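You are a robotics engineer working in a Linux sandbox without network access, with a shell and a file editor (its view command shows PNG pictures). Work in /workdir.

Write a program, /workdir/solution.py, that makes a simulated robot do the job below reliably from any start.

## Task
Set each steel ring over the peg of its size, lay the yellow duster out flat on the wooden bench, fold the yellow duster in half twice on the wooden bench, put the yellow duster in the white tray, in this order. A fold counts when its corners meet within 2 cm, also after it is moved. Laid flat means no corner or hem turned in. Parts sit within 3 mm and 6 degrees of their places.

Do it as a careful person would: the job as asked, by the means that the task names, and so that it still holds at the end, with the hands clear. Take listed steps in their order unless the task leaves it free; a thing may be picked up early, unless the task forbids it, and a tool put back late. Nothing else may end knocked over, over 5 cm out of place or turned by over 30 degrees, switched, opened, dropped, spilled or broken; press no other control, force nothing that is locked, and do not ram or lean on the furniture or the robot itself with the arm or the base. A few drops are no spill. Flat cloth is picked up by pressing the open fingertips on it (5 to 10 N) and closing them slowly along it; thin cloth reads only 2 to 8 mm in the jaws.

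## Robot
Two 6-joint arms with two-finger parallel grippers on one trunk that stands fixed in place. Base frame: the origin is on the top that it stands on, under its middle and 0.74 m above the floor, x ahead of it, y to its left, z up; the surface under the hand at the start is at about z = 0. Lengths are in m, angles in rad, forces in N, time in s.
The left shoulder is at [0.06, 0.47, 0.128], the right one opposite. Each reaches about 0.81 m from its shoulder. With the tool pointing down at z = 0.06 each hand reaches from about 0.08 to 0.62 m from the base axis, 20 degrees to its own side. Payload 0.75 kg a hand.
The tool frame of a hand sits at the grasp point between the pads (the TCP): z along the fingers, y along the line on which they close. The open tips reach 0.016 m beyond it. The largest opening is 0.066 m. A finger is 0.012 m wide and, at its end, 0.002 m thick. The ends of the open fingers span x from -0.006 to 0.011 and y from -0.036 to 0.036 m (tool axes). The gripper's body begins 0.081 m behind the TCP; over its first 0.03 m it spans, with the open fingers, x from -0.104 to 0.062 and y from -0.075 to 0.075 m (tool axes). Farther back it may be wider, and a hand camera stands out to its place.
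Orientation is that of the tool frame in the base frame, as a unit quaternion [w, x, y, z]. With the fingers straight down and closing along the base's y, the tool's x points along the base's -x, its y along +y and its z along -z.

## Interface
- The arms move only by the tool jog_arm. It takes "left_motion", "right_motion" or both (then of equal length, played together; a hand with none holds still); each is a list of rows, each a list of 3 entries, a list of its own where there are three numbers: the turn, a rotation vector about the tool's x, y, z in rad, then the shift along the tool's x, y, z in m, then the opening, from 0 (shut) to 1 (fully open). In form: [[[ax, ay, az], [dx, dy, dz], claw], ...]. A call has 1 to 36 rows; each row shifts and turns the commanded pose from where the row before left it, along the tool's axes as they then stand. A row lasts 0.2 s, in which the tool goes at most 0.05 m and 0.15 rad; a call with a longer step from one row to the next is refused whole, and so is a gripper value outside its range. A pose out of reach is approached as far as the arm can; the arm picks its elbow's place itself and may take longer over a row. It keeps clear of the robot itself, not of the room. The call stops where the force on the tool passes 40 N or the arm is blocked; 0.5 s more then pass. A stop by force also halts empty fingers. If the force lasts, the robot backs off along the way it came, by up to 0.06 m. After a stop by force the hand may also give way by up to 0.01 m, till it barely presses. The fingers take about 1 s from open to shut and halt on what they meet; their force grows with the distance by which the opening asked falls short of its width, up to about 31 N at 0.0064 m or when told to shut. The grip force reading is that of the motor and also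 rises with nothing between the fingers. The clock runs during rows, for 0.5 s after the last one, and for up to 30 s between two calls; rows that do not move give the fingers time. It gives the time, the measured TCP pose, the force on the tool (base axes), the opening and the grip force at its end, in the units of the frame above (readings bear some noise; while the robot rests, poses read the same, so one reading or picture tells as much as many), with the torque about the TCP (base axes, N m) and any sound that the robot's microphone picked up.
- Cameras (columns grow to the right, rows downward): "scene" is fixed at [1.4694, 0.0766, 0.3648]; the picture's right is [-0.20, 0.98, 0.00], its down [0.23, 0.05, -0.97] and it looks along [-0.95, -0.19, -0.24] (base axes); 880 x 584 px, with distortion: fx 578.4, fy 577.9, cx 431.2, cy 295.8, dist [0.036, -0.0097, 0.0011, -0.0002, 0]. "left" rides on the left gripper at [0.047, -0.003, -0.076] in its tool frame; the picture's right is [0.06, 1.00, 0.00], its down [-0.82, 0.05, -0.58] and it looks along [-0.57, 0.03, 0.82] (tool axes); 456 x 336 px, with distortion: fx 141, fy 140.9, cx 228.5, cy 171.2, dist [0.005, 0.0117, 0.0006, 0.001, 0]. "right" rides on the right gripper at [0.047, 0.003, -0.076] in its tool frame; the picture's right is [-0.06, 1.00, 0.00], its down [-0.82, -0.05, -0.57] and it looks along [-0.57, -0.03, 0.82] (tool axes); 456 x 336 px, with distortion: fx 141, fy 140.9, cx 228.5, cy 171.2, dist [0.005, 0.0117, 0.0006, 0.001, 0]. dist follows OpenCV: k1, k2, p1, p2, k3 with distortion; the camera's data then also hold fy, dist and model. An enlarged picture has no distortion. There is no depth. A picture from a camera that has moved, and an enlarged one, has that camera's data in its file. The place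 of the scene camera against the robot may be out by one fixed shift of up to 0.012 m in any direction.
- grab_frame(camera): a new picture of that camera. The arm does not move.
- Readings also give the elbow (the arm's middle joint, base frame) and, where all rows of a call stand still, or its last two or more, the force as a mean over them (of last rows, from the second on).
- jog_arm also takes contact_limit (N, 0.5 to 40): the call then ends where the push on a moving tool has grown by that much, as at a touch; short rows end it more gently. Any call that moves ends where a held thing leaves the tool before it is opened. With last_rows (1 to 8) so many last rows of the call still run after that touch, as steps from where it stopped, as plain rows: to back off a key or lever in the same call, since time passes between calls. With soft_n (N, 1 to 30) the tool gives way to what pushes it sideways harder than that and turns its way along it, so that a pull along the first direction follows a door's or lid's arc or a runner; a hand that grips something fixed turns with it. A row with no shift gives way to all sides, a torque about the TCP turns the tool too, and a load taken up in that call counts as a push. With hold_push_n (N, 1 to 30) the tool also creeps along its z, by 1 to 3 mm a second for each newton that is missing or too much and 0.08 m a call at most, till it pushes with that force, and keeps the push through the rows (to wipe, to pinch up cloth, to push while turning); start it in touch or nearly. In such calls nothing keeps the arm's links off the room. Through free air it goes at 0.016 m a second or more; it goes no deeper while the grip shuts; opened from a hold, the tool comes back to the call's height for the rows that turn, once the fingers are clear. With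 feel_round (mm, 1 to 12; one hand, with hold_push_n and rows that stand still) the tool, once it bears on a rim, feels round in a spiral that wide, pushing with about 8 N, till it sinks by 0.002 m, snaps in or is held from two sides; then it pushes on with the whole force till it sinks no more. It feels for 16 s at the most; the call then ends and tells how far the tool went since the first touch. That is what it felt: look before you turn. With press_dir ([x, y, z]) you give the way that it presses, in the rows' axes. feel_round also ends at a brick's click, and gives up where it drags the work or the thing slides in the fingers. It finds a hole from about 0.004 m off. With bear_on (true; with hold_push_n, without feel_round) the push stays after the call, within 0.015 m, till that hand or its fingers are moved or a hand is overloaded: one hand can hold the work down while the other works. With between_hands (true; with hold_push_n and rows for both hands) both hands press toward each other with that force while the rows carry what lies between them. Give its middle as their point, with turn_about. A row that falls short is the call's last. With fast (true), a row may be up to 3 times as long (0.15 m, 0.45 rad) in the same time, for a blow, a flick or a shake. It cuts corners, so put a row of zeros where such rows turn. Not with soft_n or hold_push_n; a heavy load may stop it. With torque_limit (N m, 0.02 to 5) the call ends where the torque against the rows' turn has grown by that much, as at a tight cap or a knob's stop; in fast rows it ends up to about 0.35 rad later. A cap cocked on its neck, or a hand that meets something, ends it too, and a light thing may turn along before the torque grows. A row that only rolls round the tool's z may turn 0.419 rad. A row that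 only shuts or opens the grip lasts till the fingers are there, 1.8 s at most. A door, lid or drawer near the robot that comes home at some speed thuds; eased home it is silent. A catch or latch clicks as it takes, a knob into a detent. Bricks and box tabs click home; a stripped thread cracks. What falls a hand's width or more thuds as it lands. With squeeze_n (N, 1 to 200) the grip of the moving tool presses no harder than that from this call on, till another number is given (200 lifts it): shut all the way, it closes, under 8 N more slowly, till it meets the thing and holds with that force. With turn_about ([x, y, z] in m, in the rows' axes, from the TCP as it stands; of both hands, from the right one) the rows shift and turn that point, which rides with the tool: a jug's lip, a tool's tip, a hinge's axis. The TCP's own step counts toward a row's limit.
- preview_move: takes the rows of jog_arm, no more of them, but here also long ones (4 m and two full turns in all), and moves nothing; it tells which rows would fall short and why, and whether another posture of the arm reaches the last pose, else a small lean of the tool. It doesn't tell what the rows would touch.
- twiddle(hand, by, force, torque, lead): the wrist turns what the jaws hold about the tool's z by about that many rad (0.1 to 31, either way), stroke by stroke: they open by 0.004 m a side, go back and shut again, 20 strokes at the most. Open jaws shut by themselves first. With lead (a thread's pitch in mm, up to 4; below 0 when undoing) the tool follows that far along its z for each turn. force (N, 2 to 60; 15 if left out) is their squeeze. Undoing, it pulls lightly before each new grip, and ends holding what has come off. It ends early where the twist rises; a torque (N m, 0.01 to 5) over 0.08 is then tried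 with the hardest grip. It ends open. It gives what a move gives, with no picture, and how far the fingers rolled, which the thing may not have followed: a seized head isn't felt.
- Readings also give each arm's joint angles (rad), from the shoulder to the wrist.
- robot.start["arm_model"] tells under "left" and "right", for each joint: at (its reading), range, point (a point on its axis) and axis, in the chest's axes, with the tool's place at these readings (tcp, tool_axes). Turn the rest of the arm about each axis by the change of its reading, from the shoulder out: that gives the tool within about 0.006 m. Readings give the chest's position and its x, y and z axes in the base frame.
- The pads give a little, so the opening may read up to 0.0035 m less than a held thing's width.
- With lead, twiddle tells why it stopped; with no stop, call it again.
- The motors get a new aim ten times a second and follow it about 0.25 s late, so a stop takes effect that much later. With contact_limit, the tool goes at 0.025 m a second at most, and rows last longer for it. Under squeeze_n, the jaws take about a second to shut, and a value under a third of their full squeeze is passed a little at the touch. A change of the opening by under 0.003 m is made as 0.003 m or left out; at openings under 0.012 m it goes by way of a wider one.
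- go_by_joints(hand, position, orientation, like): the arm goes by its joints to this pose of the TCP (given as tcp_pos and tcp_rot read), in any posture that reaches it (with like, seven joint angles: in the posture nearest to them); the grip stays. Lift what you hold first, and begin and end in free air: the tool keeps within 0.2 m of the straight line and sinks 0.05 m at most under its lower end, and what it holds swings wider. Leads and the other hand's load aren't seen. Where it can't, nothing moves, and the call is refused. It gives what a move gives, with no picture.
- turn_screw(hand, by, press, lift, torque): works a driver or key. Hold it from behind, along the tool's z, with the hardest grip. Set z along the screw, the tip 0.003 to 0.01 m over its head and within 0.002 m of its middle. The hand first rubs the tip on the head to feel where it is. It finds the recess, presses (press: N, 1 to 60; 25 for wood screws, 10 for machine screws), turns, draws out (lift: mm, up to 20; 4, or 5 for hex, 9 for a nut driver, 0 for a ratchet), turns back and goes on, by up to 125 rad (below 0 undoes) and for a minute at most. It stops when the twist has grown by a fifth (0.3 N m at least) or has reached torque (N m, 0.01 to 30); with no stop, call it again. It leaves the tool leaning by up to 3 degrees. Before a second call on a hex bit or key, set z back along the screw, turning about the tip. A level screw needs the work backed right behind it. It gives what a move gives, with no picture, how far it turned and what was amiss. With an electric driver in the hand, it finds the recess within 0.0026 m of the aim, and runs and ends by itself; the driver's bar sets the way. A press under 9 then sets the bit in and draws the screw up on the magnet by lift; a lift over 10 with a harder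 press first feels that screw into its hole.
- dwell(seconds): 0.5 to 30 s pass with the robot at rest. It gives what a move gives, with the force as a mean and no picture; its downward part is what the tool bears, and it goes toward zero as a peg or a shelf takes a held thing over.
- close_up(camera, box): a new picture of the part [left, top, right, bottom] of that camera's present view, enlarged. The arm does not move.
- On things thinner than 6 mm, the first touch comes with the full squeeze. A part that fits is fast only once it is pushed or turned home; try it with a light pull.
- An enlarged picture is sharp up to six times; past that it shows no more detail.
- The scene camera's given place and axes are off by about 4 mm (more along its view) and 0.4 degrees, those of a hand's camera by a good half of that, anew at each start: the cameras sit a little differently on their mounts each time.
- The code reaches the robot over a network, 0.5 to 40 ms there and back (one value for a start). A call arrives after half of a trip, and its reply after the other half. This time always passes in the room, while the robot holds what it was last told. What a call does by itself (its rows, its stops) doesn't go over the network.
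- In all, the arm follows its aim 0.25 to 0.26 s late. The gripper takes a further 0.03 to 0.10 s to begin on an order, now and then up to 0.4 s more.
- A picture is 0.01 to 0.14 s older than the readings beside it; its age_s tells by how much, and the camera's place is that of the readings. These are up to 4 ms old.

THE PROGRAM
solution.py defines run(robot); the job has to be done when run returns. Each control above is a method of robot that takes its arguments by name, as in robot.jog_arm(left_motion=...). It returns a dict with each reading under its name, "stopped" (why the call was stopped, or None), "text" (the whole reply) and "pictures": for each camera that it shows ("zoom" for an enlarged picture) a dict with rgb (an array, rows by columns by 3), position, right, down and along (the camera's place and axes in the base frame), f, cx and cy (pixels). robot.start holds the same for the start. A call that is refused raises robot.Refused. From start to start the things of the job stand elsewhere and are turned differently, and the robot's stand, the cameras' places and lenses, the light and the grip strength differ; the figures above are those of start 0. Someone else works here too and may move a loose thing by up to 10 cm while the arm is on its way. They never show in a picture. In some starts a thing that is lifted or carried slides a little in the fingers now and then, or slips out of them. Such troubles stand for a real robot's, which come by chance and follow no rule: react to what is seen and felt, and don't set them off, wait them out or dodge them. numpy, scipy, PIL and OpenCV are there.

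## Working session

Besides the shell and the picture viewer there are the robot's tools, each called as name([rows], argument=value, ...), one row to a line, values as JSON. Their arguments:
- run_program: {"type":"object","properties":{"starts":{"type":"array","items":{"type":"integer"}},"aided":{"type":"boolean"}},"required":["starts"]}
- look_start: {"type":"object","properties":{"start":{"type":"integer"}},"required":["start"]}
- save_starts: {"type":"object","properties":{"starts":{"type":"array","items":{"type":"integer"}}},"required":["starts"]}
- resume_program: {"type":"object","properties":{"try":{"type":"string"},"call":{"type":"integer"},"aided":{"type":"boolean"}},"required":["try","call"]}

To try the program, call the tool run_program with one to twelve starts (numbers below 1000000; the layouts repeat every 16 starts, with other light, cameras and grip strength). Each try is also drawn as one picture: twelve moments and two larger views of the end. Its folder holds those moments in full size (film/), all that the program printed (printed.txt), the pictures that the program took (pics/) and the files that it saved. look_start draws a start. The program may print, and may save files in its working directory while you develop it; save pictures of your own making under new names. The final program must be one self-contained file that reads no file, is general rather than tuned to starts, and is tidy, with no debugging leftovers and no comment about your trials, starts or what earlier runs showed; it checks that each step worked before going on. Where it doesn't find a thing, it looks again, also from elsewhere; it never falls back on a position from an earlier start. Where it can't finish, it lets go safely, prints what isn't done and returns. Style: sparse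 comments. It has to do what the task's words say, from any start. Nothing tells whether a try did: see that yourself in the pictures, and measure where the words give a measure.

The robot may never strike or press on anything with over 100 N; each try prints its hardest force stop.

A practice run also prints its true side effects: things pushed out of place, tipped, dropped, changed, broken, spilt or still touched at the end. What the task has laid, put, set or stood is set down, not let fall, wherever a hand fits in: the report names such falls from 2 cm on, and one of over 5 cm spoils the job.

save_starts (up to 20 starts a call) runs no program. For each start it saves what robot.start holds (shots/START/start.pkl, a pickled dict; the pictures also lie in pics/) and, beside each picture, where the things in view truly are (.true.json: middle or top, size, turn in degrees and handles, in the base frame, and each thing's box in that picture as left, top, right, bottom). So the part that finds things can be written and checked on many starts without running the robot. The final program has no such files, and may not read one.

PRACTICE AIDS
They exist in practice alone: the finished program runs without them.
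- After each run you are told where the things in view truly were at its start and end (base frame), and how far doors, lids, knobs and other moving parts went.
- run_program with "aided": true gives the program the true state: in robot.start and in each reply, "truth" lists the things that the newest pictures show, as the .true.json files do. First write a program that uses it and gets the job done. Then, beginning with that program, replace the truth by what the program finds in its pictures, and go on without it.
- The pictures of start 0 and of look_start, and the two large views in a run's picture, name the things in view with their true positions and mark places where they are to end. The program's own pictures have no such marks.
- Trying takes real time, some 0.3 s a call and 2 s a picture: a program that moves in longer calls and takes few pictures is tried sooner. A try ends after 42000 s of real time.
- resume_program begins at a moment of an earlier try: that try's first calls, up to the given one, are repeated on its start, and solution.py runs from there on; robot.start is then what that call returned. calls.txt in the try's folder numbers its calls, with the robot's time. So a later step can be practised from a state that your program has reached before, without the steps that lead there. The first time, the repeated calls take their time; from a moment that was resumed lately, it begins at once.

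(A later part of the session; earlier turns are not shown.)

```bash
cd /workdir; cat src/see.py; cat src/dev.py; cat src/main.py; cat exp/m1.py
```

```text
BORES = (30, 24, 20, 16, 12, 8)
OUTER = dict(zip(BORES, (0.0534, 0.0473, 0.0423, 0.0373, 0.0322, 0.0272)))
PEG_PLACE = dict(zip(BORES, (0.0, 0.0611, 0.1167, 0.1673, 0.2128, 0.2533)))
THICK = 0.014
CHAMFER = 0.0009
BOARD = 0.010
SEAT = 0.0263
PEG_TOP = 0.043
GRID = 0.0015
ROUND = np.stack([level(a) for a in np.linspace(0, 2 * np.pi, 36, endpoint=False)])


class View:
    """An undistorted picture from a hand's camera."""

    def __init__(self, picture, hand):
        self.hand, self.reading, self.opening = hand, hand.reading, hand.width
        self.focal = picture["f"]
        self.middle = np.array([picture["cx"], picture["cy"]])
        pos, rot = self.reading
        axes = Rotation.from_matrix(np.c_[picture["right"], picture["down"], picture["along"]]).as_matrix()
        self.swing = (rot @ hand.mount[1]).T @ axes
        self.locate()
        self.rgb = picture["rgb"]
        self.logs = np.log(cv2.GaussianBlur(self.rgb.astype(np.float32), (0, 0), 0.8) + 6)
        light = np.exp(self.logs).mean(2)
        self.layers = np.dstack([light / np.median(light), 1.5 * (self.logs[..., 0] - self.logs[..., 2])])

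    def locate(self):
        self.pos, rot = self.hand.camera(self.reading)
        self.rot = rot @ self.swing

    def clear(self, points):
        """Which points are in the picture and not behind a finger."""
        pos, rot = self.hand.true(*self.reading)
        lens, rays = (self.pos - pos) @ rot, (points - self.pos) @ rot
        near = lens + rays * (lens[0] - 0.012) / np.maximum(-rays[..., :1], 1e-6)
        far = lens + rays / np.maximum(-rays[..., :1] / (lens[0] + 0.007), rays[..., 2:] / (TIP - lens[2]))
        aside = abs(near[..., 1]) - self.opening / 2
        hidden = (near[..., 2] < TIP + 0.004 - 0.4 * np.maximum(0, aside - 0.005)) & (abs(far[..., 1]) > self.opening / 2 - 0.005)
        return self.inside(self.project(points)) & ~hidden

    def plan(self, centre, half):
        """The ground round a point as seen from above: places, log colours and where they are valid."""
        ticks = np.arange(-half, half + GRID / 2, GRID)
        places = centre + np.stack(np.meshgrid(ticks, ticks, [0.0], indexing="ij"), -1)[:, :, 0]
        valid = self.clear(places)
        if valid.sum() < 100:
            raise Trouble("the camera does not show the place")
        return places, self.sample(self.logs, self.project(places)), valid

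    def project(self, points):
        local = (points - self.pos) @ self.rot
        return self.focal * local[..., :2] / np.maximum(local[..., 2:], 1e-3) + self.middle

    def ground(self, pixels, z):
        flat = (pixels - self.middle) / self.focal
        rays = np.concatenate([flat, np.ones_like(flat[..., :1])], -1) @ self.rot.T
        return self.pos + rays * (z - self.pos[2]) / np.minimum(rays[..., 2:], -0.02)

    def inside(self, pixels, margin=2):
        return ((pixels >= margin) & (pixels < np.array(self.rgb.shape[1::-1]) - margin)).all(-1)

    def pixel(self, point):
        """Size of a pixel at the point."""
        return (point - self.pos) @ self.rot[:, 2] / self.focal

    @staticmethod
    def sample(image, pixels):
        flat = pixels.reshape(-1, pixels.shape[-2], 2).astype(np.float32)
        values = np.concatenate([cv2.remap(image, part, None, cv2.INTER_LINEAR, borderMode=cv2.BORDER_REPLICATE)
                                 for part in np.array_split(flat, len(flat) // 30000 + 1)])
        return values.reshape(pixels.shape[:-1] + image.shape[2:])

    def grain(self, blur):
        """Edge directions as doubled angles, of nearly unit length where an edge is clear."""
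        smooth = cv2.GaussianBlur(self.layers, (0, 0), blur)
        slope = (np.gradient(smooth, axis=1) + 1j * np.gradient(smooth, axis=0)) * blur
        field = (slope ** 2).sum(2) / ((abs(slope) ** 2).sum(2) + 0.07 ** 2)
        return np.dstack([field.real, field.imag]).astype(np.float32)

    def normals(self, points, tangents):
        pixels = self.project(points)
        along = unit(self.project(points + 1e-4 * tangents) - pixels)
        return pixels, along[..., ::-1] * [1, -1]

    def agreement(self, grain, points, tangents):
        pixels, across = self.normals(points, tangents)
        doubled = np.stack([across[..., 0] ** 2 - across[..., 1] ** 2, 2 * across[..., 0] * across[..., 1]], -1)
        return (self.sample(grain, pixels) * doubled).sum(-1) * self.inside(pixels)

    def snap(self, model, start, spread, windows):
        """Fits model(x) -> (points, tangents) to the edges nearby; gives x and which points lie on one."""
        x = np.array(start, float)
        for window in windows:
            points, tangents = model(x)
            pixels, across = self.normals(points, tangents)
            size = self.pixel(points.mean(0))
            span = max(2.5, window / size)
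            steps = np.linspace(-span, span, 41)
            profile = self.sample(self.layers, pixels[:, None] + across[:, None] * steps[:, None])
            strength = norm(gaussian_filter1d(profile, 1.5, axis=1, order=1, mode="nearest")) * 20 / span
            peak = (strength * np.exp(-0.7 * (steps / span) ** 2)).argmax(1)
            weight = strength ** 2 * (abs(np.arange(41) - peak[:, None]) <= 3) + 1e-12
            edges = pixels + across * ((weight * steps).sum(1) / weight.sum(1))[:, None]
            seen = self.inside(pixels, 4) & (strength[np.arange(len(peak)), peak] > 0.025) & (abs(peak - 20) < 18)
            noise = max(0.5, 0.12 * span)

            def misfit(x):
                off = ((self.project(model(x)[0]) - edges) * across).sum(1) / noise
                return np.r_[np.sign(off) * np.sqrt(np.log1p(off ** 2)) * seen, (x - start) / spread]

            x = least_squares(misfit, x, x_scale=spread, max_nfev=12).x
        return x, seen & (abs(misfit(x)[:len(seen)]) < 1.3)


def ring_edges(top, lean, bore, sight=None, bias=0.0):
    """Rims of a ring's upper face, with its chamfers if a line of sight is given; lean is its turn about x and y."""
    axes = turn(np.r_[lean, 0.0])
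    spokes, axis = ROUND @ axes.T, axes[:, 2]
    outward = np.r_[spokes, -spokes]
    rims = np.r_[spokes * OUTER[bore] / 2, spokes * bore / 2000] + bias * outward
    if sight is None:
        rims -= CHAMFER * np.r_[0.45 * spokes, -spokes]
    else:
        rims -= CHAMFER * np.where(((outward + axis) @ sight < 0)[:, None], axis, outward)
    return np.asarray(top)[..., None, :] + rims, np.cross(axis, outward)


class Ring:
    def __init__(self, top, lean, bore, score):
        self.top, self.lean, self.bore, self.score = top, lean, bore, score
        self.axis = turn(np.r_[lean, 0.0])[:, 2]
        self.middle = top - self.axis * THICK / 2
        self.tilt = norm(lean)


def fit_ring(view, top, reach, bores, depth=0.008, known=False):
    """The ring whose upper face best fits the picture within reach of top."""
    step = max(0.0013, reach / 9)
    grain = view.grain(max(1.0, 0.7 * step / view.pixel(top)))
    sight = unit(top - view.pos)
    side = unit(np.cross(sight, level(0.3)))
    ticks = np.arange(-reach, reach + 1e-6, step)
    places = np.array([top + a * side + b * np.cross(sight, side) for a in ticks for b in ticks if np.hypot(a, b) <= reach])
    places = view.ground(view.project(places), top[2])
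    tilts = [np.zeros(2)] + [lean * spoke[:2] for lean in (0.28, 0.55) for spoke in ROUND[::4 if lean < 0.4 else 3]]
    tilts = [lean for lean in tilts if not lean.any() or turn(np.r_[lean, 0.0])[:, 2] @ sight < -0.3]
    sight = None if known else sight
    trials = []
    for bore in bores:
        for lean in tilts:
            tops = np.concatenate([places + unit(places - view.pos) * d for d in ((0.0,) if lean.any() else (-depth, 0.0, depth))])
            points, tangents = ring_edges(tops, lean, bore, sight)
            match = view.agreement(grain, points[:, ::2], tangents[::2]).mean(1)
            trials.append((match.max() - 0.1 * norm(lean), bore, np.r_[tops[match.argmax()], lean, 0.0]))
    grain = view.grain(max(1.0, 0.0005 / view.pixel(top)))

    def refine(bore, start, sight, windows):
        def model(x):
            return ring_edges(x[:3], x[3:5], bore, sight, x[5])
        x, _ = view.snap(model, start, np.array([0.006, 0.006, 0.006, 0.15, 0.15, 0.0001]), windows)
        return Ring(x[:3], x[3:5], bore, view.agreement(grain, *model(x)).mean())

    rings = [refine(bore, start, sight, (0.003, 0.002, 0.0012, 0.001))
             for _, bore, start in sorted(trials, key=lambda trial: -trial[0])[:4]]
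    ring = max(rings, key=lambda ring: ring.score - 0.1 * ring.tilt - 4 * abs(ring.top[2] - top[2]))
    face = refine(ring.bore, np.r_[ring.top, ring.lean, 0.0], None, (0.0012, 0.001))
    return Ring(face.top, face.lean, ring.bore, max(ring.score, face.score))


def peaks(score, least, apart):
    found = np.argwhere((score == maximum_filter(score, apart)) & (score > least))
    return sorted(map(tuple, found), key=lambda index: -score[index])


def yellowness(logs):
    """About 0 for wood and greys, above for yellow, below for red."""
    return 2.25 * logs[..., 1] - 1.25 * logs[..., 0] - logs[..., 2]


def band(image, inner, outer):
    """Mean of a plan image over a circular band round each place."""
    count = int(outer / GRID) + 1
    radius = norm(np.mgrid[-count:count + 1, -count:count + 1].T) * GRID
    kernel = np.clip((outer - radius) / GRID + 0.5, 0, 1) * (radius >= inner)
    return cv2.filter2D(image.astype(np.float32), -1, kernel / kernel.sum())


def spot_rings(view, centre, half, least=0.34):
    """Places that look like a bright grey band round a hole."""
    places, logs, valid = view.plan(at(centre, THICK + BOARD / 2), half)
    light, warmth = logs.mean(2), logs[..., 0] - logs[..., 2]
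    cold = np.percentile(warmth[valid], 85) - warmth
    steel = np.clip((cold - 0.19) / 0.14, 0, 1) * np.clip((light - np.median(light[valid]) + 0.3) / 0.2, 0, 1)
    steel *= valid & (cold < 1.0)
    scores = [band(steel, bore / 2000, outer / 2) - 0.55 * band(steel, 0, bore / 2500)
              - 0.55 * band(steel, outer / 2 + 0.002, outer / 2 + 0.008) for bore, outer in OUTER.items()]
    return [places[index] for index in peaks(np.max(scores, 0) * valid, least, 31)]


def peg_top(stand, bore):
    """A stand is [x, y, z, yaw] of the top of its largest peg."""
    return stand[:3] + PEG_PLACE[bore] * level(stand[3])


def fit_peg(view, top, bore, reach):
    """The place and score of the peg's top that best fits the picture within reach of top."""
    far = ROUND @ unit(at(top - view.pos, 0)) > 0
    tangents = np.cross(UP, ROUND)

    def model(x):
        rim = ROUND * (bore / 2000 - 0.0005 + x[2]) - np.outer(np.where(far, 0.0015, PEG_TOP - SEAT), UP)
        return at(x, top[2]) + rim, tangents

    step = max(0.0008, reach / 8)
    ticks = np.arange(-reach, reach + 1e-6, step)
    shifts = np.stack(np.meshgrid(ticks, ticks, [0.0]), -1).reshape(-1, 1, 3)
    grain = view.grain(max(1.0, 0.7 * step / view.pixel(top)))
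    match = view.agreement(grain, model(at(top, 0))[0] + shifts, tangents).mean(1)
    x, _ = view.snap(model, at(top, 0) + shifts[match.argmax(), 0], np.array([0.003, 0.003, 0.0003]), (0.002, 0.0012, 0.001))
    return at(x, top[2]), view.agreement(view.grain(max(1.0, 0.0005 / view.pixel(top))), *model(x)).mean()


def spot_pegs(view, centre, half, least=3.6):
    """{bore: top} for a row of dark grey discs with the stand's spacing and sizes."""
    places, logs, valid = view.plan(at(centre, (PEG_TOP + SEAT) / 2), half)
    row, sizes = np.array(list(PEG_PLACE.values())), np.array(BORES) / 2000 - 0.0005
    red = 2 * logs[..., 0] - logs[..., 2]
    scores = np.array([band(red, size + 0.002, size + 0.006) - band(red, 0.4 * size, size + 0.0005) for size in sizes])
    rough = np.array([abs(band(red, 0.4 * size, size) - band(red, 0, 0.5 * size)) for size in sizes])
    scores = (scores - rough) * (band(valid, 0, 0.006) > 0.9)
    found = peaks(scores.max(0), 0.35, 17)[:30]
    spots, radii = np.array([places[i] for i in found]), np.array([sizes[scores[:, i, j].argmax()] for i, j in found])
    best, pegs = least, {}
    for i, j in np.ndindex(len(spots), len(spots)):
        for k in range(4):
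            scale = norm(spots[j] - spots[i]) / (row[k + 2] - row[k])
            if abs(scale - 1) < 0.15:
                guesses = spots[i] + np.outer((row - row[k]) * scale, unit(spots[j] - spots[i]))
                misses = (norm(guesses[:, None] - spots) / 0.012) ** 2 + ((radii - sizes[:, None] * scale) / 0.005) ** 2
                fits = np.maximum(0, 1 - misses.min(1))
                if fits.sum() - abs(scale - 1) > best:
                    best = fits.sum() - abs(scale - 1)
                    pegs = {bore: spots[n] for bore, n, fit in zip(BORES, misses.argmin(1), fits) if fit > 0}
    return {bore: view.ground(view.project(spot + UP * (PEG_TOP - SEAT) / 2), PEG_TOP) for bore, spot in pegs.items()}


class Mark:
    """A thing that stays in place while it is seen from several sides: [x, y, z, yaw]."""

    def __init__(self, place, height, leeway):
        self.place, self.height, self.leeway = np.array(place, float), height, leeway


class Survey:
    """Learns the arms' errors and the marks' places together from sightings."""

    def __init__(self, hands):
        self.hands = hands
        self.sightings = []

    def add(self, view, mark, point, along=0.0, ranged=False):
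        pos, rot = view.hand.camera(view.reading)
        self.sightings.append((view.hand, view.reading, (point - pos) @ rot, mark, along, ranged))

    def solve(self):
        marks = list({id(sighting[3]): sighting[3] for sighting in self.sightings}.values())
        count = len(ARM_ERRORS)
        for sweep in range(4):
            weights = np.concatenate([1 / ARM_ERRORS] * 2 + [[1, 1, 1 / mark.leeway, 1] for mark in marks])
            misses = np.concatenate([-hand.errors for hand in self.hands]
                                    + [[0, 0, mark.height - mark.place[2], 0] for mark in marks])
            matrix, values, frames = [np.diag(weights)], [weights * misses], {}
            for hand, reading, local, mark, along, ranged in self.sightings:
                if id(reading) not in frames:
                    frames[id(reading)] = hand.camera(reading) + hand.joints(*reading)
                pos, rot, points, axes = frames[id(reading)]
                ray, distance = rot @ unit(local), norm(local)
                point = mark.place[:3] + along * level(mark.place[3])
                slopes = np.zeros((3, len(weights)))
                first, place = count * self.hands.index(hand), 2 * count + 4 * marks.index(mark)
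                slopes[:, first:first + count] = np.r_[np.cross(axes, point - points), np.eye(3),
                                                       np.cross(reading[1].T, point - pos), reading[1].T].T
                slopes[:, place:place + 4] = -np.c_[np.eye(3), along * level(mark.place[3] + np.pi / 2)]
                scale = (np.eye(3) - np.outer(ray, ray)) / (0.0005 + 0.002 * distance)
                scale += np.outer(ray, ray) / (distance * (0.015 if ranged else 1.0))
                miss = scale @ (point - pos - rot @ local)
                trust = 1 / np.sqrt(1 + miss @ miss / (400, 36, 9, 9)[sweep])
                matrix.append(trust * scale @ slopes)
                values.append(trust * miss)
            matrix = np.vstack(matrix)
            change = np.linalg.solve(matrix.T @ matrix, matrix.T @ np.concatenate(values))
            for hand, part in zip(self.hands, change[:2 * count].reshape(2, -1)):
                hand.errors = hand.errors + part
            for mark, part in zip(marks, change[2 * count:].reshape(-1, 4)):
                mark.place = mark.place + part
        if marks: log('   survey misses', np.sort([norm(v) for v in values[1:]])[[len(values) // 2 - 1, -1]], len(values) - 1)  # dev
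import os, time, pickle, traceback
_LOG = open('log.txt', 'w', buffering=1)
_T0 = time.time()
DEV = {'truth': None, 'pics': 0, 't': 0, 'tag': '', 'n': 0}
START = int(os.getcwd().split('start')[-1].split('_')[0])
NAMES = {'eight': 8, 'twelve': 12, 'sixteen': 16, 'twenty': 20, 'twenty-four': 24, 'thirty': 30}
def log(*a):
    with np.printoptions(precision=4, suppress=True, linewidth=220):
        print(*a, file=_LOG)
def dev_note(body, r, rows=None, options=None):
    dev_merge(r); dt = r['time'] - DEV['t']; DEV['t'] = r['time']; DEV['n'] += 1
    DEV['read'] = {k: v for k, v in r.items() if k not in ('pictures', 'truth', 'text')}
    if time.time() - _T0 > DEV.get('limit', 1e9): raise SystemExit
    extra = [l[:200] for l in r['text'].split('\n') if not l.startswith(('left_', 'right_', 'chest', 'time', 'left joints allow', 'right joints allow', 'stops so far', 'truth'))]
    s = f"  [{time.time()-_T0:.0f}s t={r['time']:.1f} #{DEV['n']}]"
    for h in body.hands:
        if rows is None or h.side + '_motion' in rows:
            a = h.aim; e = (h.now - a) * 1000
            s += f" {h.side[0].upper()} {np.round(a,3).tolist()} e {np.round(e[:3],1).tolist()}{np.round(e[3:]).astype(int).tolist()} F {h.force.tolist()} w {h.width*1000:.1f}"
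    log(s, *extra)
    with open('moves.pkl', 'ab') as f:
        pickle.dump(dict(r={k: v for k, v in r.items() if k not in ('pictures', 'truth')}, sent={h.side: h.sent for h in body.hands}, rows=rows, options=options), f)
def dev_truth(name):
    T = [t for t in (DEV['truth'] or []) if name in t['name']]
    return T[0] if T else None
def dev_ring(bore):
    T = [t for t in (DEV['truth'] or []) if 'setting ring' in t['name'] and NAMES[t['name'].split()[0]] == bore]
    return T[0] if T else None
def dev_peg(bore):
    T = dev_truth('ring stand')
    return None if T is None else at(T['centre'], PEG_TOP) + [PEG_PLACE[bore] - 0.12, 0, 0]
def dev_cloth(tag=''):
    T = dev_truth('yellow duster')
    if T is None: return None
    c = np.array(T['own_corners'])
    log('DUSTER', tag, 'open', T['lies_open'], 'top', T['top_z'], 'own', T['own_corners'], 'sides', np.linalg.norm(c-np.roll(c,-1,0),axis=1).round(3), 'diag', np.linalg.norm(c[:2]-c[2:],axis=1).round(3))
    return T
def dev_pic(reply, name, box, body):
    p = list(reply['pictures'].values())[0]
    dev_merge(reply); DEV['n'] += 1
    e = dict(cam=name, box=box, tag=DEV['tag'], pic=dict(p, rgb=None), truth=reply.get('truth'), t=DEV['t'], n=DEV['pics'],
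             read=DEV.get('read'), png=cv2.imencode('.png', p['rgb'])[1].tobytes())
    if name != 'scene': e['errors'] = getattr(body, name).errors.copy()
    with open('log.pkl', 'ab') as f: pickle.dump(e, f)
    log('  pic', DEV['pics'], name, DEV['tag']); DEV['pics'] += 1
def dev_merge(r):
    DEV['truth'] = list({t['name']: t for t in (DEV['truth'] or []) + (r.get('truth') or [])}.values())
def dev_marks(R):
    log('MARKS stand', R.stand.place if R.stand else None, {b: (((m.place[:3] - dev_ring(b)['centre'] - [0, 0, .007]) * 1000).round().tolist() if dev_ring(b) else m.place[:3].round(3).tolist()) for b, m in R.loose.items()})
    for h in R.body.hands: log('   errors', h.side, (h.errors * 1000).round(1))
def dev_grasp(hand, ring, pose):
    T = dev_ring(ring.bore)
    log('GRASP', hand.side, ring.bore, ring.middle, 'tilt', round(np.degrees(ring.tilt)), 'swing', round(np.degrees(pose[3] - hand.bearing(pose))), 'tool', round(np.degrees(pose[4])), *([] if not T else ['err', ((ring.middle - T['centre']) * 1000).round(1), T['tilt']]))
def dev_held(hand, held, ring, peg):
    T = dev_ring(ring.bore); P = dev_peg(ring.bore); seen = Held(hand, ring)
    log('HELD', ring.bore, 'score', round(ring.score, 2), 'was', (held.middle * 1000).round(1), round(np.degrees(held.tilt), 1), 'seen', (seen.middle * 1000).round(1), round(np.degrees(seen.tilt), 1), 'lean', np.degrees(ring.lean).round(1),
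        *([] if not T or P is None else ['relerr', ((ring.middle - peg - T['centre'] + P) * 1000).round(1), 'ringz', round((ring.middle[2] - T['centre'][2]) * 1000, 1), 'tilt', T['tilt']]))
def dev_over(R, hand, held, peg):
    T = dev_ring(held.bore); P = dev_peg(held.bore)
    if T and P is not None: log('OVER', held.bore, ((T['centre'] - P) * 1000).round(1), T['tilt'])
def dev_placed(view, ring, peg):
    T = dev_ring(ring.bore); P = dev_peg(ring.bore)
    log('PLACED', ring.bore, 'score', round(ring.score, 2), 'off', ((view.ground(view.project(ring.top), SEAT + THICK) - peg) * 1000).round(1)[:2], 'z', round(ring.top[2] * 1000, 1), 'tilt', round(np.degrees(ring.tilt), 1), *([] if not T or P is None else ['true', ((T['centre'] - P) * 1000).round(1), T['tilt']]))
def dev_scene(body, P, zoom, tag):
    ref = body.robot.start['pictures']['scene']; q = (np.array(P) - ref['position']) @ np.array([ref['right'], ref['down'], ref['along']]).T
    size = np.array(ref['rgb'].shape[1::-1]); c = np.clip(ref['f'] * q[:2] / q[2] + [ref['cx'], ref['cy']] - size / zoom / 2, 0, size - size / zoom)
    box = np.r_[c, c + size / zoom].astype(int).tolist(); DEV['tag'] = tag
    dev_pic(body.robot.close_up(camera='scene', box=box), 'scene', box, body)
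DEV.update(step='', lays=0)
V = {}
def dev_cloth(tag=''):
    T = dev_truth('yellow duster')
    if T is None: return None
    c = np.array(T['own_corners'])
    log('DUSTER', tag, 'open', T['lies_open'], 'top', T['top_z'], 'own', (c * 1000).round().astype(int).tolist(), 'sides', (np.linalg.norm(c-np.roll(c,-1,0),axis=1) * 1000).round().astype(int), 'diag', (np.linalg.norm(c[:2]-c[2:],axis=1) * 1000).round().astype(int))
    return T
def dev_sheet(D, sheet):
    c = sheet.squared()
    log('SHEET', f"t={DEV['t']:.0f} folds", D.folds, 'sm', int(D.smoothed), 'area %.3f' % sheet.area, sheet.whole, 'box', (sides(sheet.frame())[:2] * 1000).round(), 'sides', (sides(c) * 1000).round(), 'blunt', [round(float(k.flaw)) for k in c], 'all', [(int(k.tip[0] * 1000), int(k.tip[1] * 1000), round(float(k.flaw), 1)) for k in sheet.corners])
    dev_cloth('sheet')
    if D.folds or sheet.area > 0.9: dev_scene(D.body, sheet.middle, 2.6 + D.folds, f'state{D.folds}')
def dev_measure(D, sheet, rough, c):
    T = dev_truth('yellow duster'); P = np.array([k.tip for k in c]); extra = []
    if T and not D.folds:
        o = np.array(T['own_corners']); o = o[[norm(o - p).argmin() for p in P]]; d = (P - o)[:, :2]
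        extra = ['own', [int(norm(np.array(T['own_corners']) - p).argmin()) for p in P], 'z', (o[:, 2] * 1000).round().astype(int).tolist(), 'err', (d * 1000).round().astype(int).tolist()]
    log('MEASURE', D.folds, 'blunt', [round(float(k.flaw)) for k in c], 'sides', (sides(c) * 1000).round().astype(int).tolist(), 'dents', [round(sheet.hem(s).max() * 1000) for s in range(4)],
        'moved', ((P - [k.tip for k in rough])[:, :2] * 1000).round().astype(int).tolist(), *extra)
def dev_tamp(body, hand, corner):
    DEV['tag'] = 'tamp'; body.picture(hand, corner.tip + 0.01 * corner.inward, 2.0); T = dev_truth('yellow duster')
    if T: o = np.array(T['own_corners']); k = norm(o - corner.tip).argmin(); log('TAMP own', k, 'z', round(o[k, 2] * 1000))
def dev_tip(hand, guess, seen):
    log('TIP', DEV['tag'], hand.side, (guess.tip[:2] * 1000).round(), *([None] if seen is None else ['moved', ((seen.tip - guess.tip)[:2] * 1000).round(), 'in', round(np.degrees(heading(seen.inward))), 'flaw', round(seen.flaw, 1), getattr(seen, 'parts', np.zeros(1)).round(1)]))
def dev_pinch(body, hand, opening, info):
    DEV['tag'] = 'up ' + DEV['step']; body.picture(hand, hand.tips - 0.03 * UP, 2.2)
    log('PINCH', DEV['step'], hand.side, round(opening * 1000), info, 'w', round(hand.width * 1000, 1), 'OK' if hand.width > 0.0008 else 'FAIL')
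    T = dev_truth('yellow duster')
    if T: log('   corners from tips', ((np.array(T['own_corners']) - hand.tips) * 1000).round().astype(int).tolist())
def dev_down(body, poses):
    for h, p in poses.items(): log('DOWN', DEV['step'], h.side, ((h.now - p)[:3] * 1000).round(1), h.force, 'w', round(h.width * 1000, 1))
    dev_scene(body, np.mean([h.tips for h in poses], 0) + [0.05, 0, 0], 3, 'down ' + DEV['step']); dev_cloth('down ' + DEV['step'])
def dev_hang(body):
    tag = DEV['tag']; dev_scene(body, np.mean([h.tips for h in body.hands if h.grip < 0.1], 0) - 0.13 * UP, 2.2, 'hang ' + DEV['step']); dev_cloth('hang ' + DEV['step']); DEV['tag'] = tag
def dev_spread():
    T = dev_truth('yellow duster')
    if T is None: return 0
    c = np.array(T['own_corners']); return norm(c[:, None] - c).max()
def dev_packet(tag, body=None, point=None, *extra):
    if body is not None: dev_scene(body, point, 5, 'packet ' + tag)
    T = dev_truth('yellow duster')
    if T: log('PACKET', DEV['step'], tag, 'own', (np.array(T['own_corners']) * 1000).round().astype(int).tolist(), 'spread', round(dev_spread() * 1000), 'open', T['lies_open'], 'top', T['top_z'], *extra)
def dev_excess(D, corner, excess, tag):
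    hand = D.body.left; DEV['tag'] = 'zoom ' + tag; D.body.picture(hand, corner.tip + 0.015 * corner.inward, 4.5)
    dev_packet(tag, D.body, corner.tip + 0.05 * corner.inward, 'excess', (excess * 1000).round().astype(int).tolist(), 'leeway', round(D.leeway() * 1000, 1))


def run(robot):
    body = Body(robot)
    rings = Rings(body)
    rings.run()
    undone = [f"the {bore} mm ring is not on its peg" for bore in rings.missing()]
    duster = rings.stand and Duster(body, rings.survey, rings.stand.place)
    if duster:
        duster.run()
    if not (duster and duster.done):
        undone.append("the duster does not lie folded in the tray")
    for hand in body.hands:
        with suppress(Trouble):
            body.travel({hand: hand.rest})
    print("Not done: " + "; ".join(undone) if undone else "The job is done.")

ORDER = [144, 145, 146, 147, 152, 153, 154, 155, 156, 157, 158, 159]
def variant():
    i = (ORDER.index(START) if START in ORDER else 0) + 7 * DEV.setdefault('k', 0); DEV['k'] += 1
    V.update(zip(('open1', 'pin1', 'open2'), ((0.036, 0.04, 0.046), (0.042, 0.046, 0.046), (0.04, 0.045, 0.042))[i % 3]), down2=('wipe', 'long')[i // 3 % 2])
    log('V', V)
def run(robot):
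    body = Body(robot); DEV['truth'] = robot.start.get('truth'); DEV['limit'] = 128 * 60
    rings = Rings(body)
    try:
        DEV['simlimit'] = 450
        try: rings.run()
        except Exception: log(traceback.format_exc()); print(traceback.format_exc()[-150:])
        DEV['simlimit'] = 1e9
        log('SEATED', rings.seated, DEV['t'], 'OFF', None if dev_peg(30) is None or rings.stand is None else rings.stand.place[:3] - dev_peg(30))
        duster = Duster(body, rings.survey, rings.stand.place if rings.stand else np.array([0.41, -0.3]))
        for cycle in range(5):
            duster.done = False; duster.packets = 0
            if cycle:
                try: duster.spread(duster.overview())
                except Trouble as trouble: log('TROUBLE', trouble); duster.let_go()
            duster.run(); log('DONE', duster.done, DEV['t'])
            if time.time() - _T0 > 95 * 60 or DEV.get('once'): break
    except SystemExit: pass
    except Exception: log(traceback.format_exc()); print(traceback.format_exc()[-150:])
```

```bash
cd /workdir; cat src/sheet.py
```

```text
SIDE = 0.289
TRAY = 0.11
RIM = 0.022
BLUR = 1.3
INSET = 0.02


def angle_between(a, b):
    """The turn about z that takes a to b, from 0 to a full turn."""
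    return np.arctan2(np.cross(a, b)[..., 2], (a * b).sum(-1)) % (2 * np.pi)


def swept(outline):
    return np.cross(outline, np.roll(outline, -1, 0))[:, 2].sum() / 2


def colours(view, centre, half):
    """Places round a point with their yellowness, warmth and light as against the bench's wood."""
    places, logs, valid = view.plan(centre, half)
    hue, red = yellowness(logs), logs[..., 0] - logs[..., 1]
    wood = valid & (red > 0.08) & (abs(hue) < 0.22)
    measures = np.stack([hue, logs[..., 0] - logs[..., 2], logs.mean(2)])
    usual = np.median(measures[:, wood], 1) if wood.sum() > 200 else np.array([0.0, 0.6, 4.8])
    shown = view.inside(view.project(places))
    yellow = shown & (hue - usual[0] > 0.18) & (red > -0.08) & (logs.max(2) > np.where(valid, 3.9, 4.5))
    plain = shown & (measures[1] - usual[1] > -0.15) & (measures[2] - usual[2] > -0.35)
    return (places, valid | yellow | plain, yellow, *(measures - usual[:, None, None]))


class Corner:
    """A place on the duster's outline: its tip, the two edges that leave it, and how unlike a bare corner it is."""

    def __init__(self, tip, edges, flaw=0.0):
        self.tip, self.edges, self.flaw = at(tip, 0.0), np.array(edges), flaw
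        self.inward = unit(self.edges.sum(0))

    def beside(self, way, distance):
        """The place that far along the edge which runs most nearly that way."""
        along = self.edges[(self.edges @ way).argmax()]
        inward = unit(self.inward - along * (self.inward @ along))
        return Corner(self.tip + along * distance, [inward, inward], self.flaw) if distance else self


class Sheet:
    """The duster as one picture shows it from above."""

    def __init__(self, view, centre, half, z=0.002):
        self.view, self.z = view, z
        self.places, valid, yellow, hue, warmth, light = colours(view, at(centre, z), half)
        self.cloth = cv2.morphologyEx(yellow.astype(np.uint8), cv2.MORPH_OPEN, np.ones((3, 3)))
        contours = cv2.findContours(self.cloth, cv2.RETR_EXTERNAL, cv2.CHAIN_APPROX_NONE)[0]
        contour = max(contours, key=cv2.contourArea, default=None)
        if contour is None or cv2.contourArea(contour) * GRID ** 2 < 0.0008:
            raise Trouble("the duster is not to be seen")
        points = gaussian_filter1d(self.places[contour[::-1, 0, 1], contour[::-1, 0, 0]] * [1, 1, 0], 1, axis=0, mode="wrap")
        points = np.r_[points, points[:1]]
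        run = np.r_[0, np.cumsum(norm(np.diff(points, axis=0)))]
        outline = np.stack([np.interp(np.arange(0, run[-1], 0.001), run, column) for column in points.T], 1)
        outline = outline[::int(np.sign(swept(outline)))]
        inward = np.cross(UP, unit(np.roll(outline, -4, 0) - np.roll(outline, 4, 0)))
        self.outline = outline + inward * (BLUR * view.pixel(centre) - GRID / 2)
        self.area = swept(self.outline) / SIDE ** 2
        self.middle = (outline.min(0) + outline.max(0)) / 2
        self.hidden = cv2.dilate(np.pad(~valid[1:-1, 1:-1], 1, constant_values=True).astype(np.uint8), np.ones((7, 7)))
        self.whole = self.value(self.hidden, self.outline).mean() < 0.02
        self.foreign = valid & ((hue < -0.3) | (warmth < -0.33)) & ~yellow
        smooth = cv2.GaussianBlur(light, (0, 0), 1.0)
        self.rough = np.hypot(*np.gradient(smooth)) * cv2.erode(self.cloth, np.ones((7, 7)))
        fine, coarse = (angle_between(*(np.roll(self.outline, way * span, 0) - self.outline for way in (-1, 1))) for span in (20, 40))
        sharp = -1.5 * fine - coarse
        found = (sharp == maximum_filter(sharp, 51, mode="wrap")) & ((fine < 2.25) | (coarse < 2.35))
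        self.corners = [self.corner(index) for index in np.flatnonzero(found & (self.value(self.hidden, self.outline) == 0))]

    def value(self, image, points):
        cells = np.clip(np.round((points - self.places[0, 0]) / GRID).astype(int), 0, len(image) - 1)
        return image[cells[..., 0], cells[..., 1]]

    def corner(self, index):
        tip = self.outline[index]
        sides = [self.outline[(index + way * np.arange(6, 36)) % len(self.outline)] for way in (1, -1)]
        edges = np.array([unit(side[-10:].mean(0) - side[:10].mean(0)) for side in sides])
        crook = max(np.ptp(np.cross(side, edge)[:, 2]) for side, edge in zip(sides, edges))
        meeting = np.linalg.lstsq(np.cross(UP, edges)[:, :2], [np.cross(UP, edge) @ side.mean(0) for side, edge in zip(sides, edges)], rcond=0.1)[0]
        blunt = norm(meeting - tip[:2])
        corner = Corner(meeting if blunt < 0.005 else tip, edges)
        inside = tip + np.mgrid[0.004:0.03:0.002, 0.004:0.03:0.002].T @ edges
        outside = tip - 0.011 * corner.inward + np.r_[0.004 * ROUND, 0.009 * ROUND]
        corner.parts = np.array([abs(angle_between(*edges) - np.pi / 2) / 0.3, crook / 0.004, min(2.0, max(0.0, blunt - 0.003) / 0.004),
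                                 min(3.0, np.percentile(self.value(self.rough, inside), 95) / 0.03),
                                 4 * min(1.0, 4 * self.value(self.foreign, outside).mean()), 6 * self.value(self.cloth, outside).mean()])
        corner.flaw = corner.parts.sum()
        return corner

    def deepest(self, ground):
        """The place farthest inside the outline, on ground as low as can be."""
        depths = cv2.distanceTransform(self.cloth, cv2.DIST_L2, 5) * GRID
        place = self.places.reshape(-1, 3)[(depths / (1 + 400 * ground(self.places))).argmax()]
        return at(place, ground(place))

    def near(self, point, reach):
        """The best corner within reach of the point, if there is one."""
        close = [corner for corner in self.corners if norm(corner.tip - point) < reach]
        return min(close, key=lambda corner: corner.flaw + 4 * norm(corner.tip - point) / reach, default=None)

    def foremost(self, guess):
        """The place on the outline that stands for a corner which is turned in, if there is one."""
        close = self.outline[(norm(self.outline - guess.tip) < 0.06) & (self.value(self.hidden, self.outline) == 0)]
        if len(close) and guess.flaw > 8:
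            return Corner(close[((close - guess.tip) @ guess.inward + 0.3 * norm(close - guess.tip)).argmin()], guess.edges, 9.0)

    def beside(self, corner, way, distance):
        """The place on the outline that far from a corner, along the edge which runs most nearly that way."""
        place = corner.beside(way, distance)
        along = np.cross(UP, place.inward)
        depths, runs = (self.outline - place.tip) @ place.inward, (self.outline - place.tip) @ along
        near = (abs(runs) < distance - 0.012) & (abs(depths) < 0.02) & (self.value(self.hidden, self.outline) == 0)
        close = near & (abs(runs) < 0.008)
        if close.sum() < 8:
            return place
        inward = unit(place.inward - np.clip(np.polyfit(runs[near], depths[near], 1)[0], -0.15, 0.15) * along)
        return Corner(place.tip + depths[close].min() * place.inward, [inward, inward], corner.flaw)

    def square(self, guess):
        """The place near a guess where two straight edges would meet; its flaw is how many millimetres the tip falls short."""
        tip, shown = guess.tip, self.outline[self.value(self.hidden, self.outline) == 0]
        for band in (0.03, 0.015, 0.008):
            for along, aside in (guess.edges, guess.edges[::-1]):
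                runs, depths = (shown - tip) @ along, (shown - tip) @ aside
                near = (abs(runs - 0.05) < 0.025) & (abs(depths) < band)
                if near.sum() < 15:
                    return None
                tip = tip + np.median(depths[near]) * aside
        return Corner(tip, guess.edges, 1000 * min((shown[norm(shown - tip) < 0.06] - tip) @ guess.inward, default=0.06))

    def stagger(self, corner):
        """How far the layers' edges lie apart along either side of a corner, by steps in the outline and by edges inside it."""
        shown, spans = self.outline[self.value(self.hidden, self.outline) == 0], []
        rough, steps = cv2.dilate(self.rough, np.ones((3, 3))), np.arange(0.0, 0.075, GRID)
        for along, aside in (corner.edges, corner.edges[::-1]):
            runs, depths = (shown - corner.tip) @ along, (shown - corner.tip) @ aside
            rim = depths[(runs > 0.008) & (runs < 0.055) & (depths < np.maximum(runs, 0.03))]
            lines = self.value(rough, corner.tip + steps[:, None, None] * aside + steps[10:27, None] * along)
            inner = max(steps[np.percentile(lines, 30, axis=1) > 0.045] - 0.004, default=0.0)
            spans.append(max(inner, rim.max(initial=0.0)) - rim.min(initial=0.0))
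        return np.array(spans)

    def squared(self):
        return [self.square(corner) or corner for corner in self.frame()]

    def hem(self, side):
        """How far the outline lies inside one of the four sides, from near one end of it to near the other."""
        first, second = np.roll(self.squared(), -side)[:2]
        along = unit(second.tip - first.tip)
        runs, depths = (self.outline - first.tip) @ along, (self.outline - first.tip) @ np.cross(UP, along)
        return np.array([min(depths[abs(runs - run) < 0.004], default=0.0) for run in np.linspace(0.03, norm(second.tip - first.tip) - 0.03, 21)])

    def frame(self):
        """The corners of the rectangle round it: near right, far right, far left, near left."""
        box = np.c_[cv2.boxPoints(cv2.minAreaRect(self.outline[:, :2].astype(np.float32))), np.zeros(4)]
        box = box[np.argsort([heading(point - box.mean(0)) for point in box])]
        return [Corner(box[i], unit(box[[i - 3, i - 1]] - box[i]), 99.0) for i in range(4)]


def halving(sheet, corners, side, depth=INSET):
    """The place that far inside the middle of the right, far, left or near side."""
    first, second = corners[side].tip, corners[side - 3].tip
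    return (first + second) / 2 + (depth + sheet.hem(side)[10]) * np.cross(UP, unit(second - first))


def sides(corners):
    """Lengths of the right, far, left and near side."""
    tips = np.array([corner.tip for corner in corners])
    return norm(np.roll(tips, -1, 0) - tips)


def find_tray(view, centre, half):
    """[x, y, z, yaw] of the white square with the tray's size that stands out best from the wood."""
    places, valid, yellow, hue, warmth, light = colours(view, at(centre, RIM), half)
    white = (valid & (warmth < -0.28) & (light > -0.15))[::3, ::3].astype(np.float32)
    wood = (valid & ~yellow & (warmth > -0.2))[::3, ::3].astype(np.float32)
    offsets = np.mgrid[-42:43, -42:43].transpose(1, 2, 0) * 3 * GRID
    trials = []
    for yaw in np.radians(np.arange(-45, 45, 5)):
        out = abs(offsets @ turn(yaw * UP)[:2, :2]).max(-1) - TRAY
        inner, outer = (out < 0) & (out > -0.03), (out > 0.003) & (out < 0.018)
        score = sum(cv2.filter2D(image, -1, (mask / mask.sum()).astype(np.float32), borderType=cv2.BORDER_CONSTANT)
                    for image, mask in ((white - wood, inner), (0.5 * wood - white, outer)))
        trials.append((score.max(), yaw, places[::3, ::3].reshape(-1, 3)[score.argmax()]))
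    score, yaw, place = max(trials, key=lambda trial: trial[0])
    log('   tray', round(float(score), 2), place, round(np.degrees(yaw)))  # dev
    return np.r_[at(place, 0.0), yaw] if score > 0.75 else None
```

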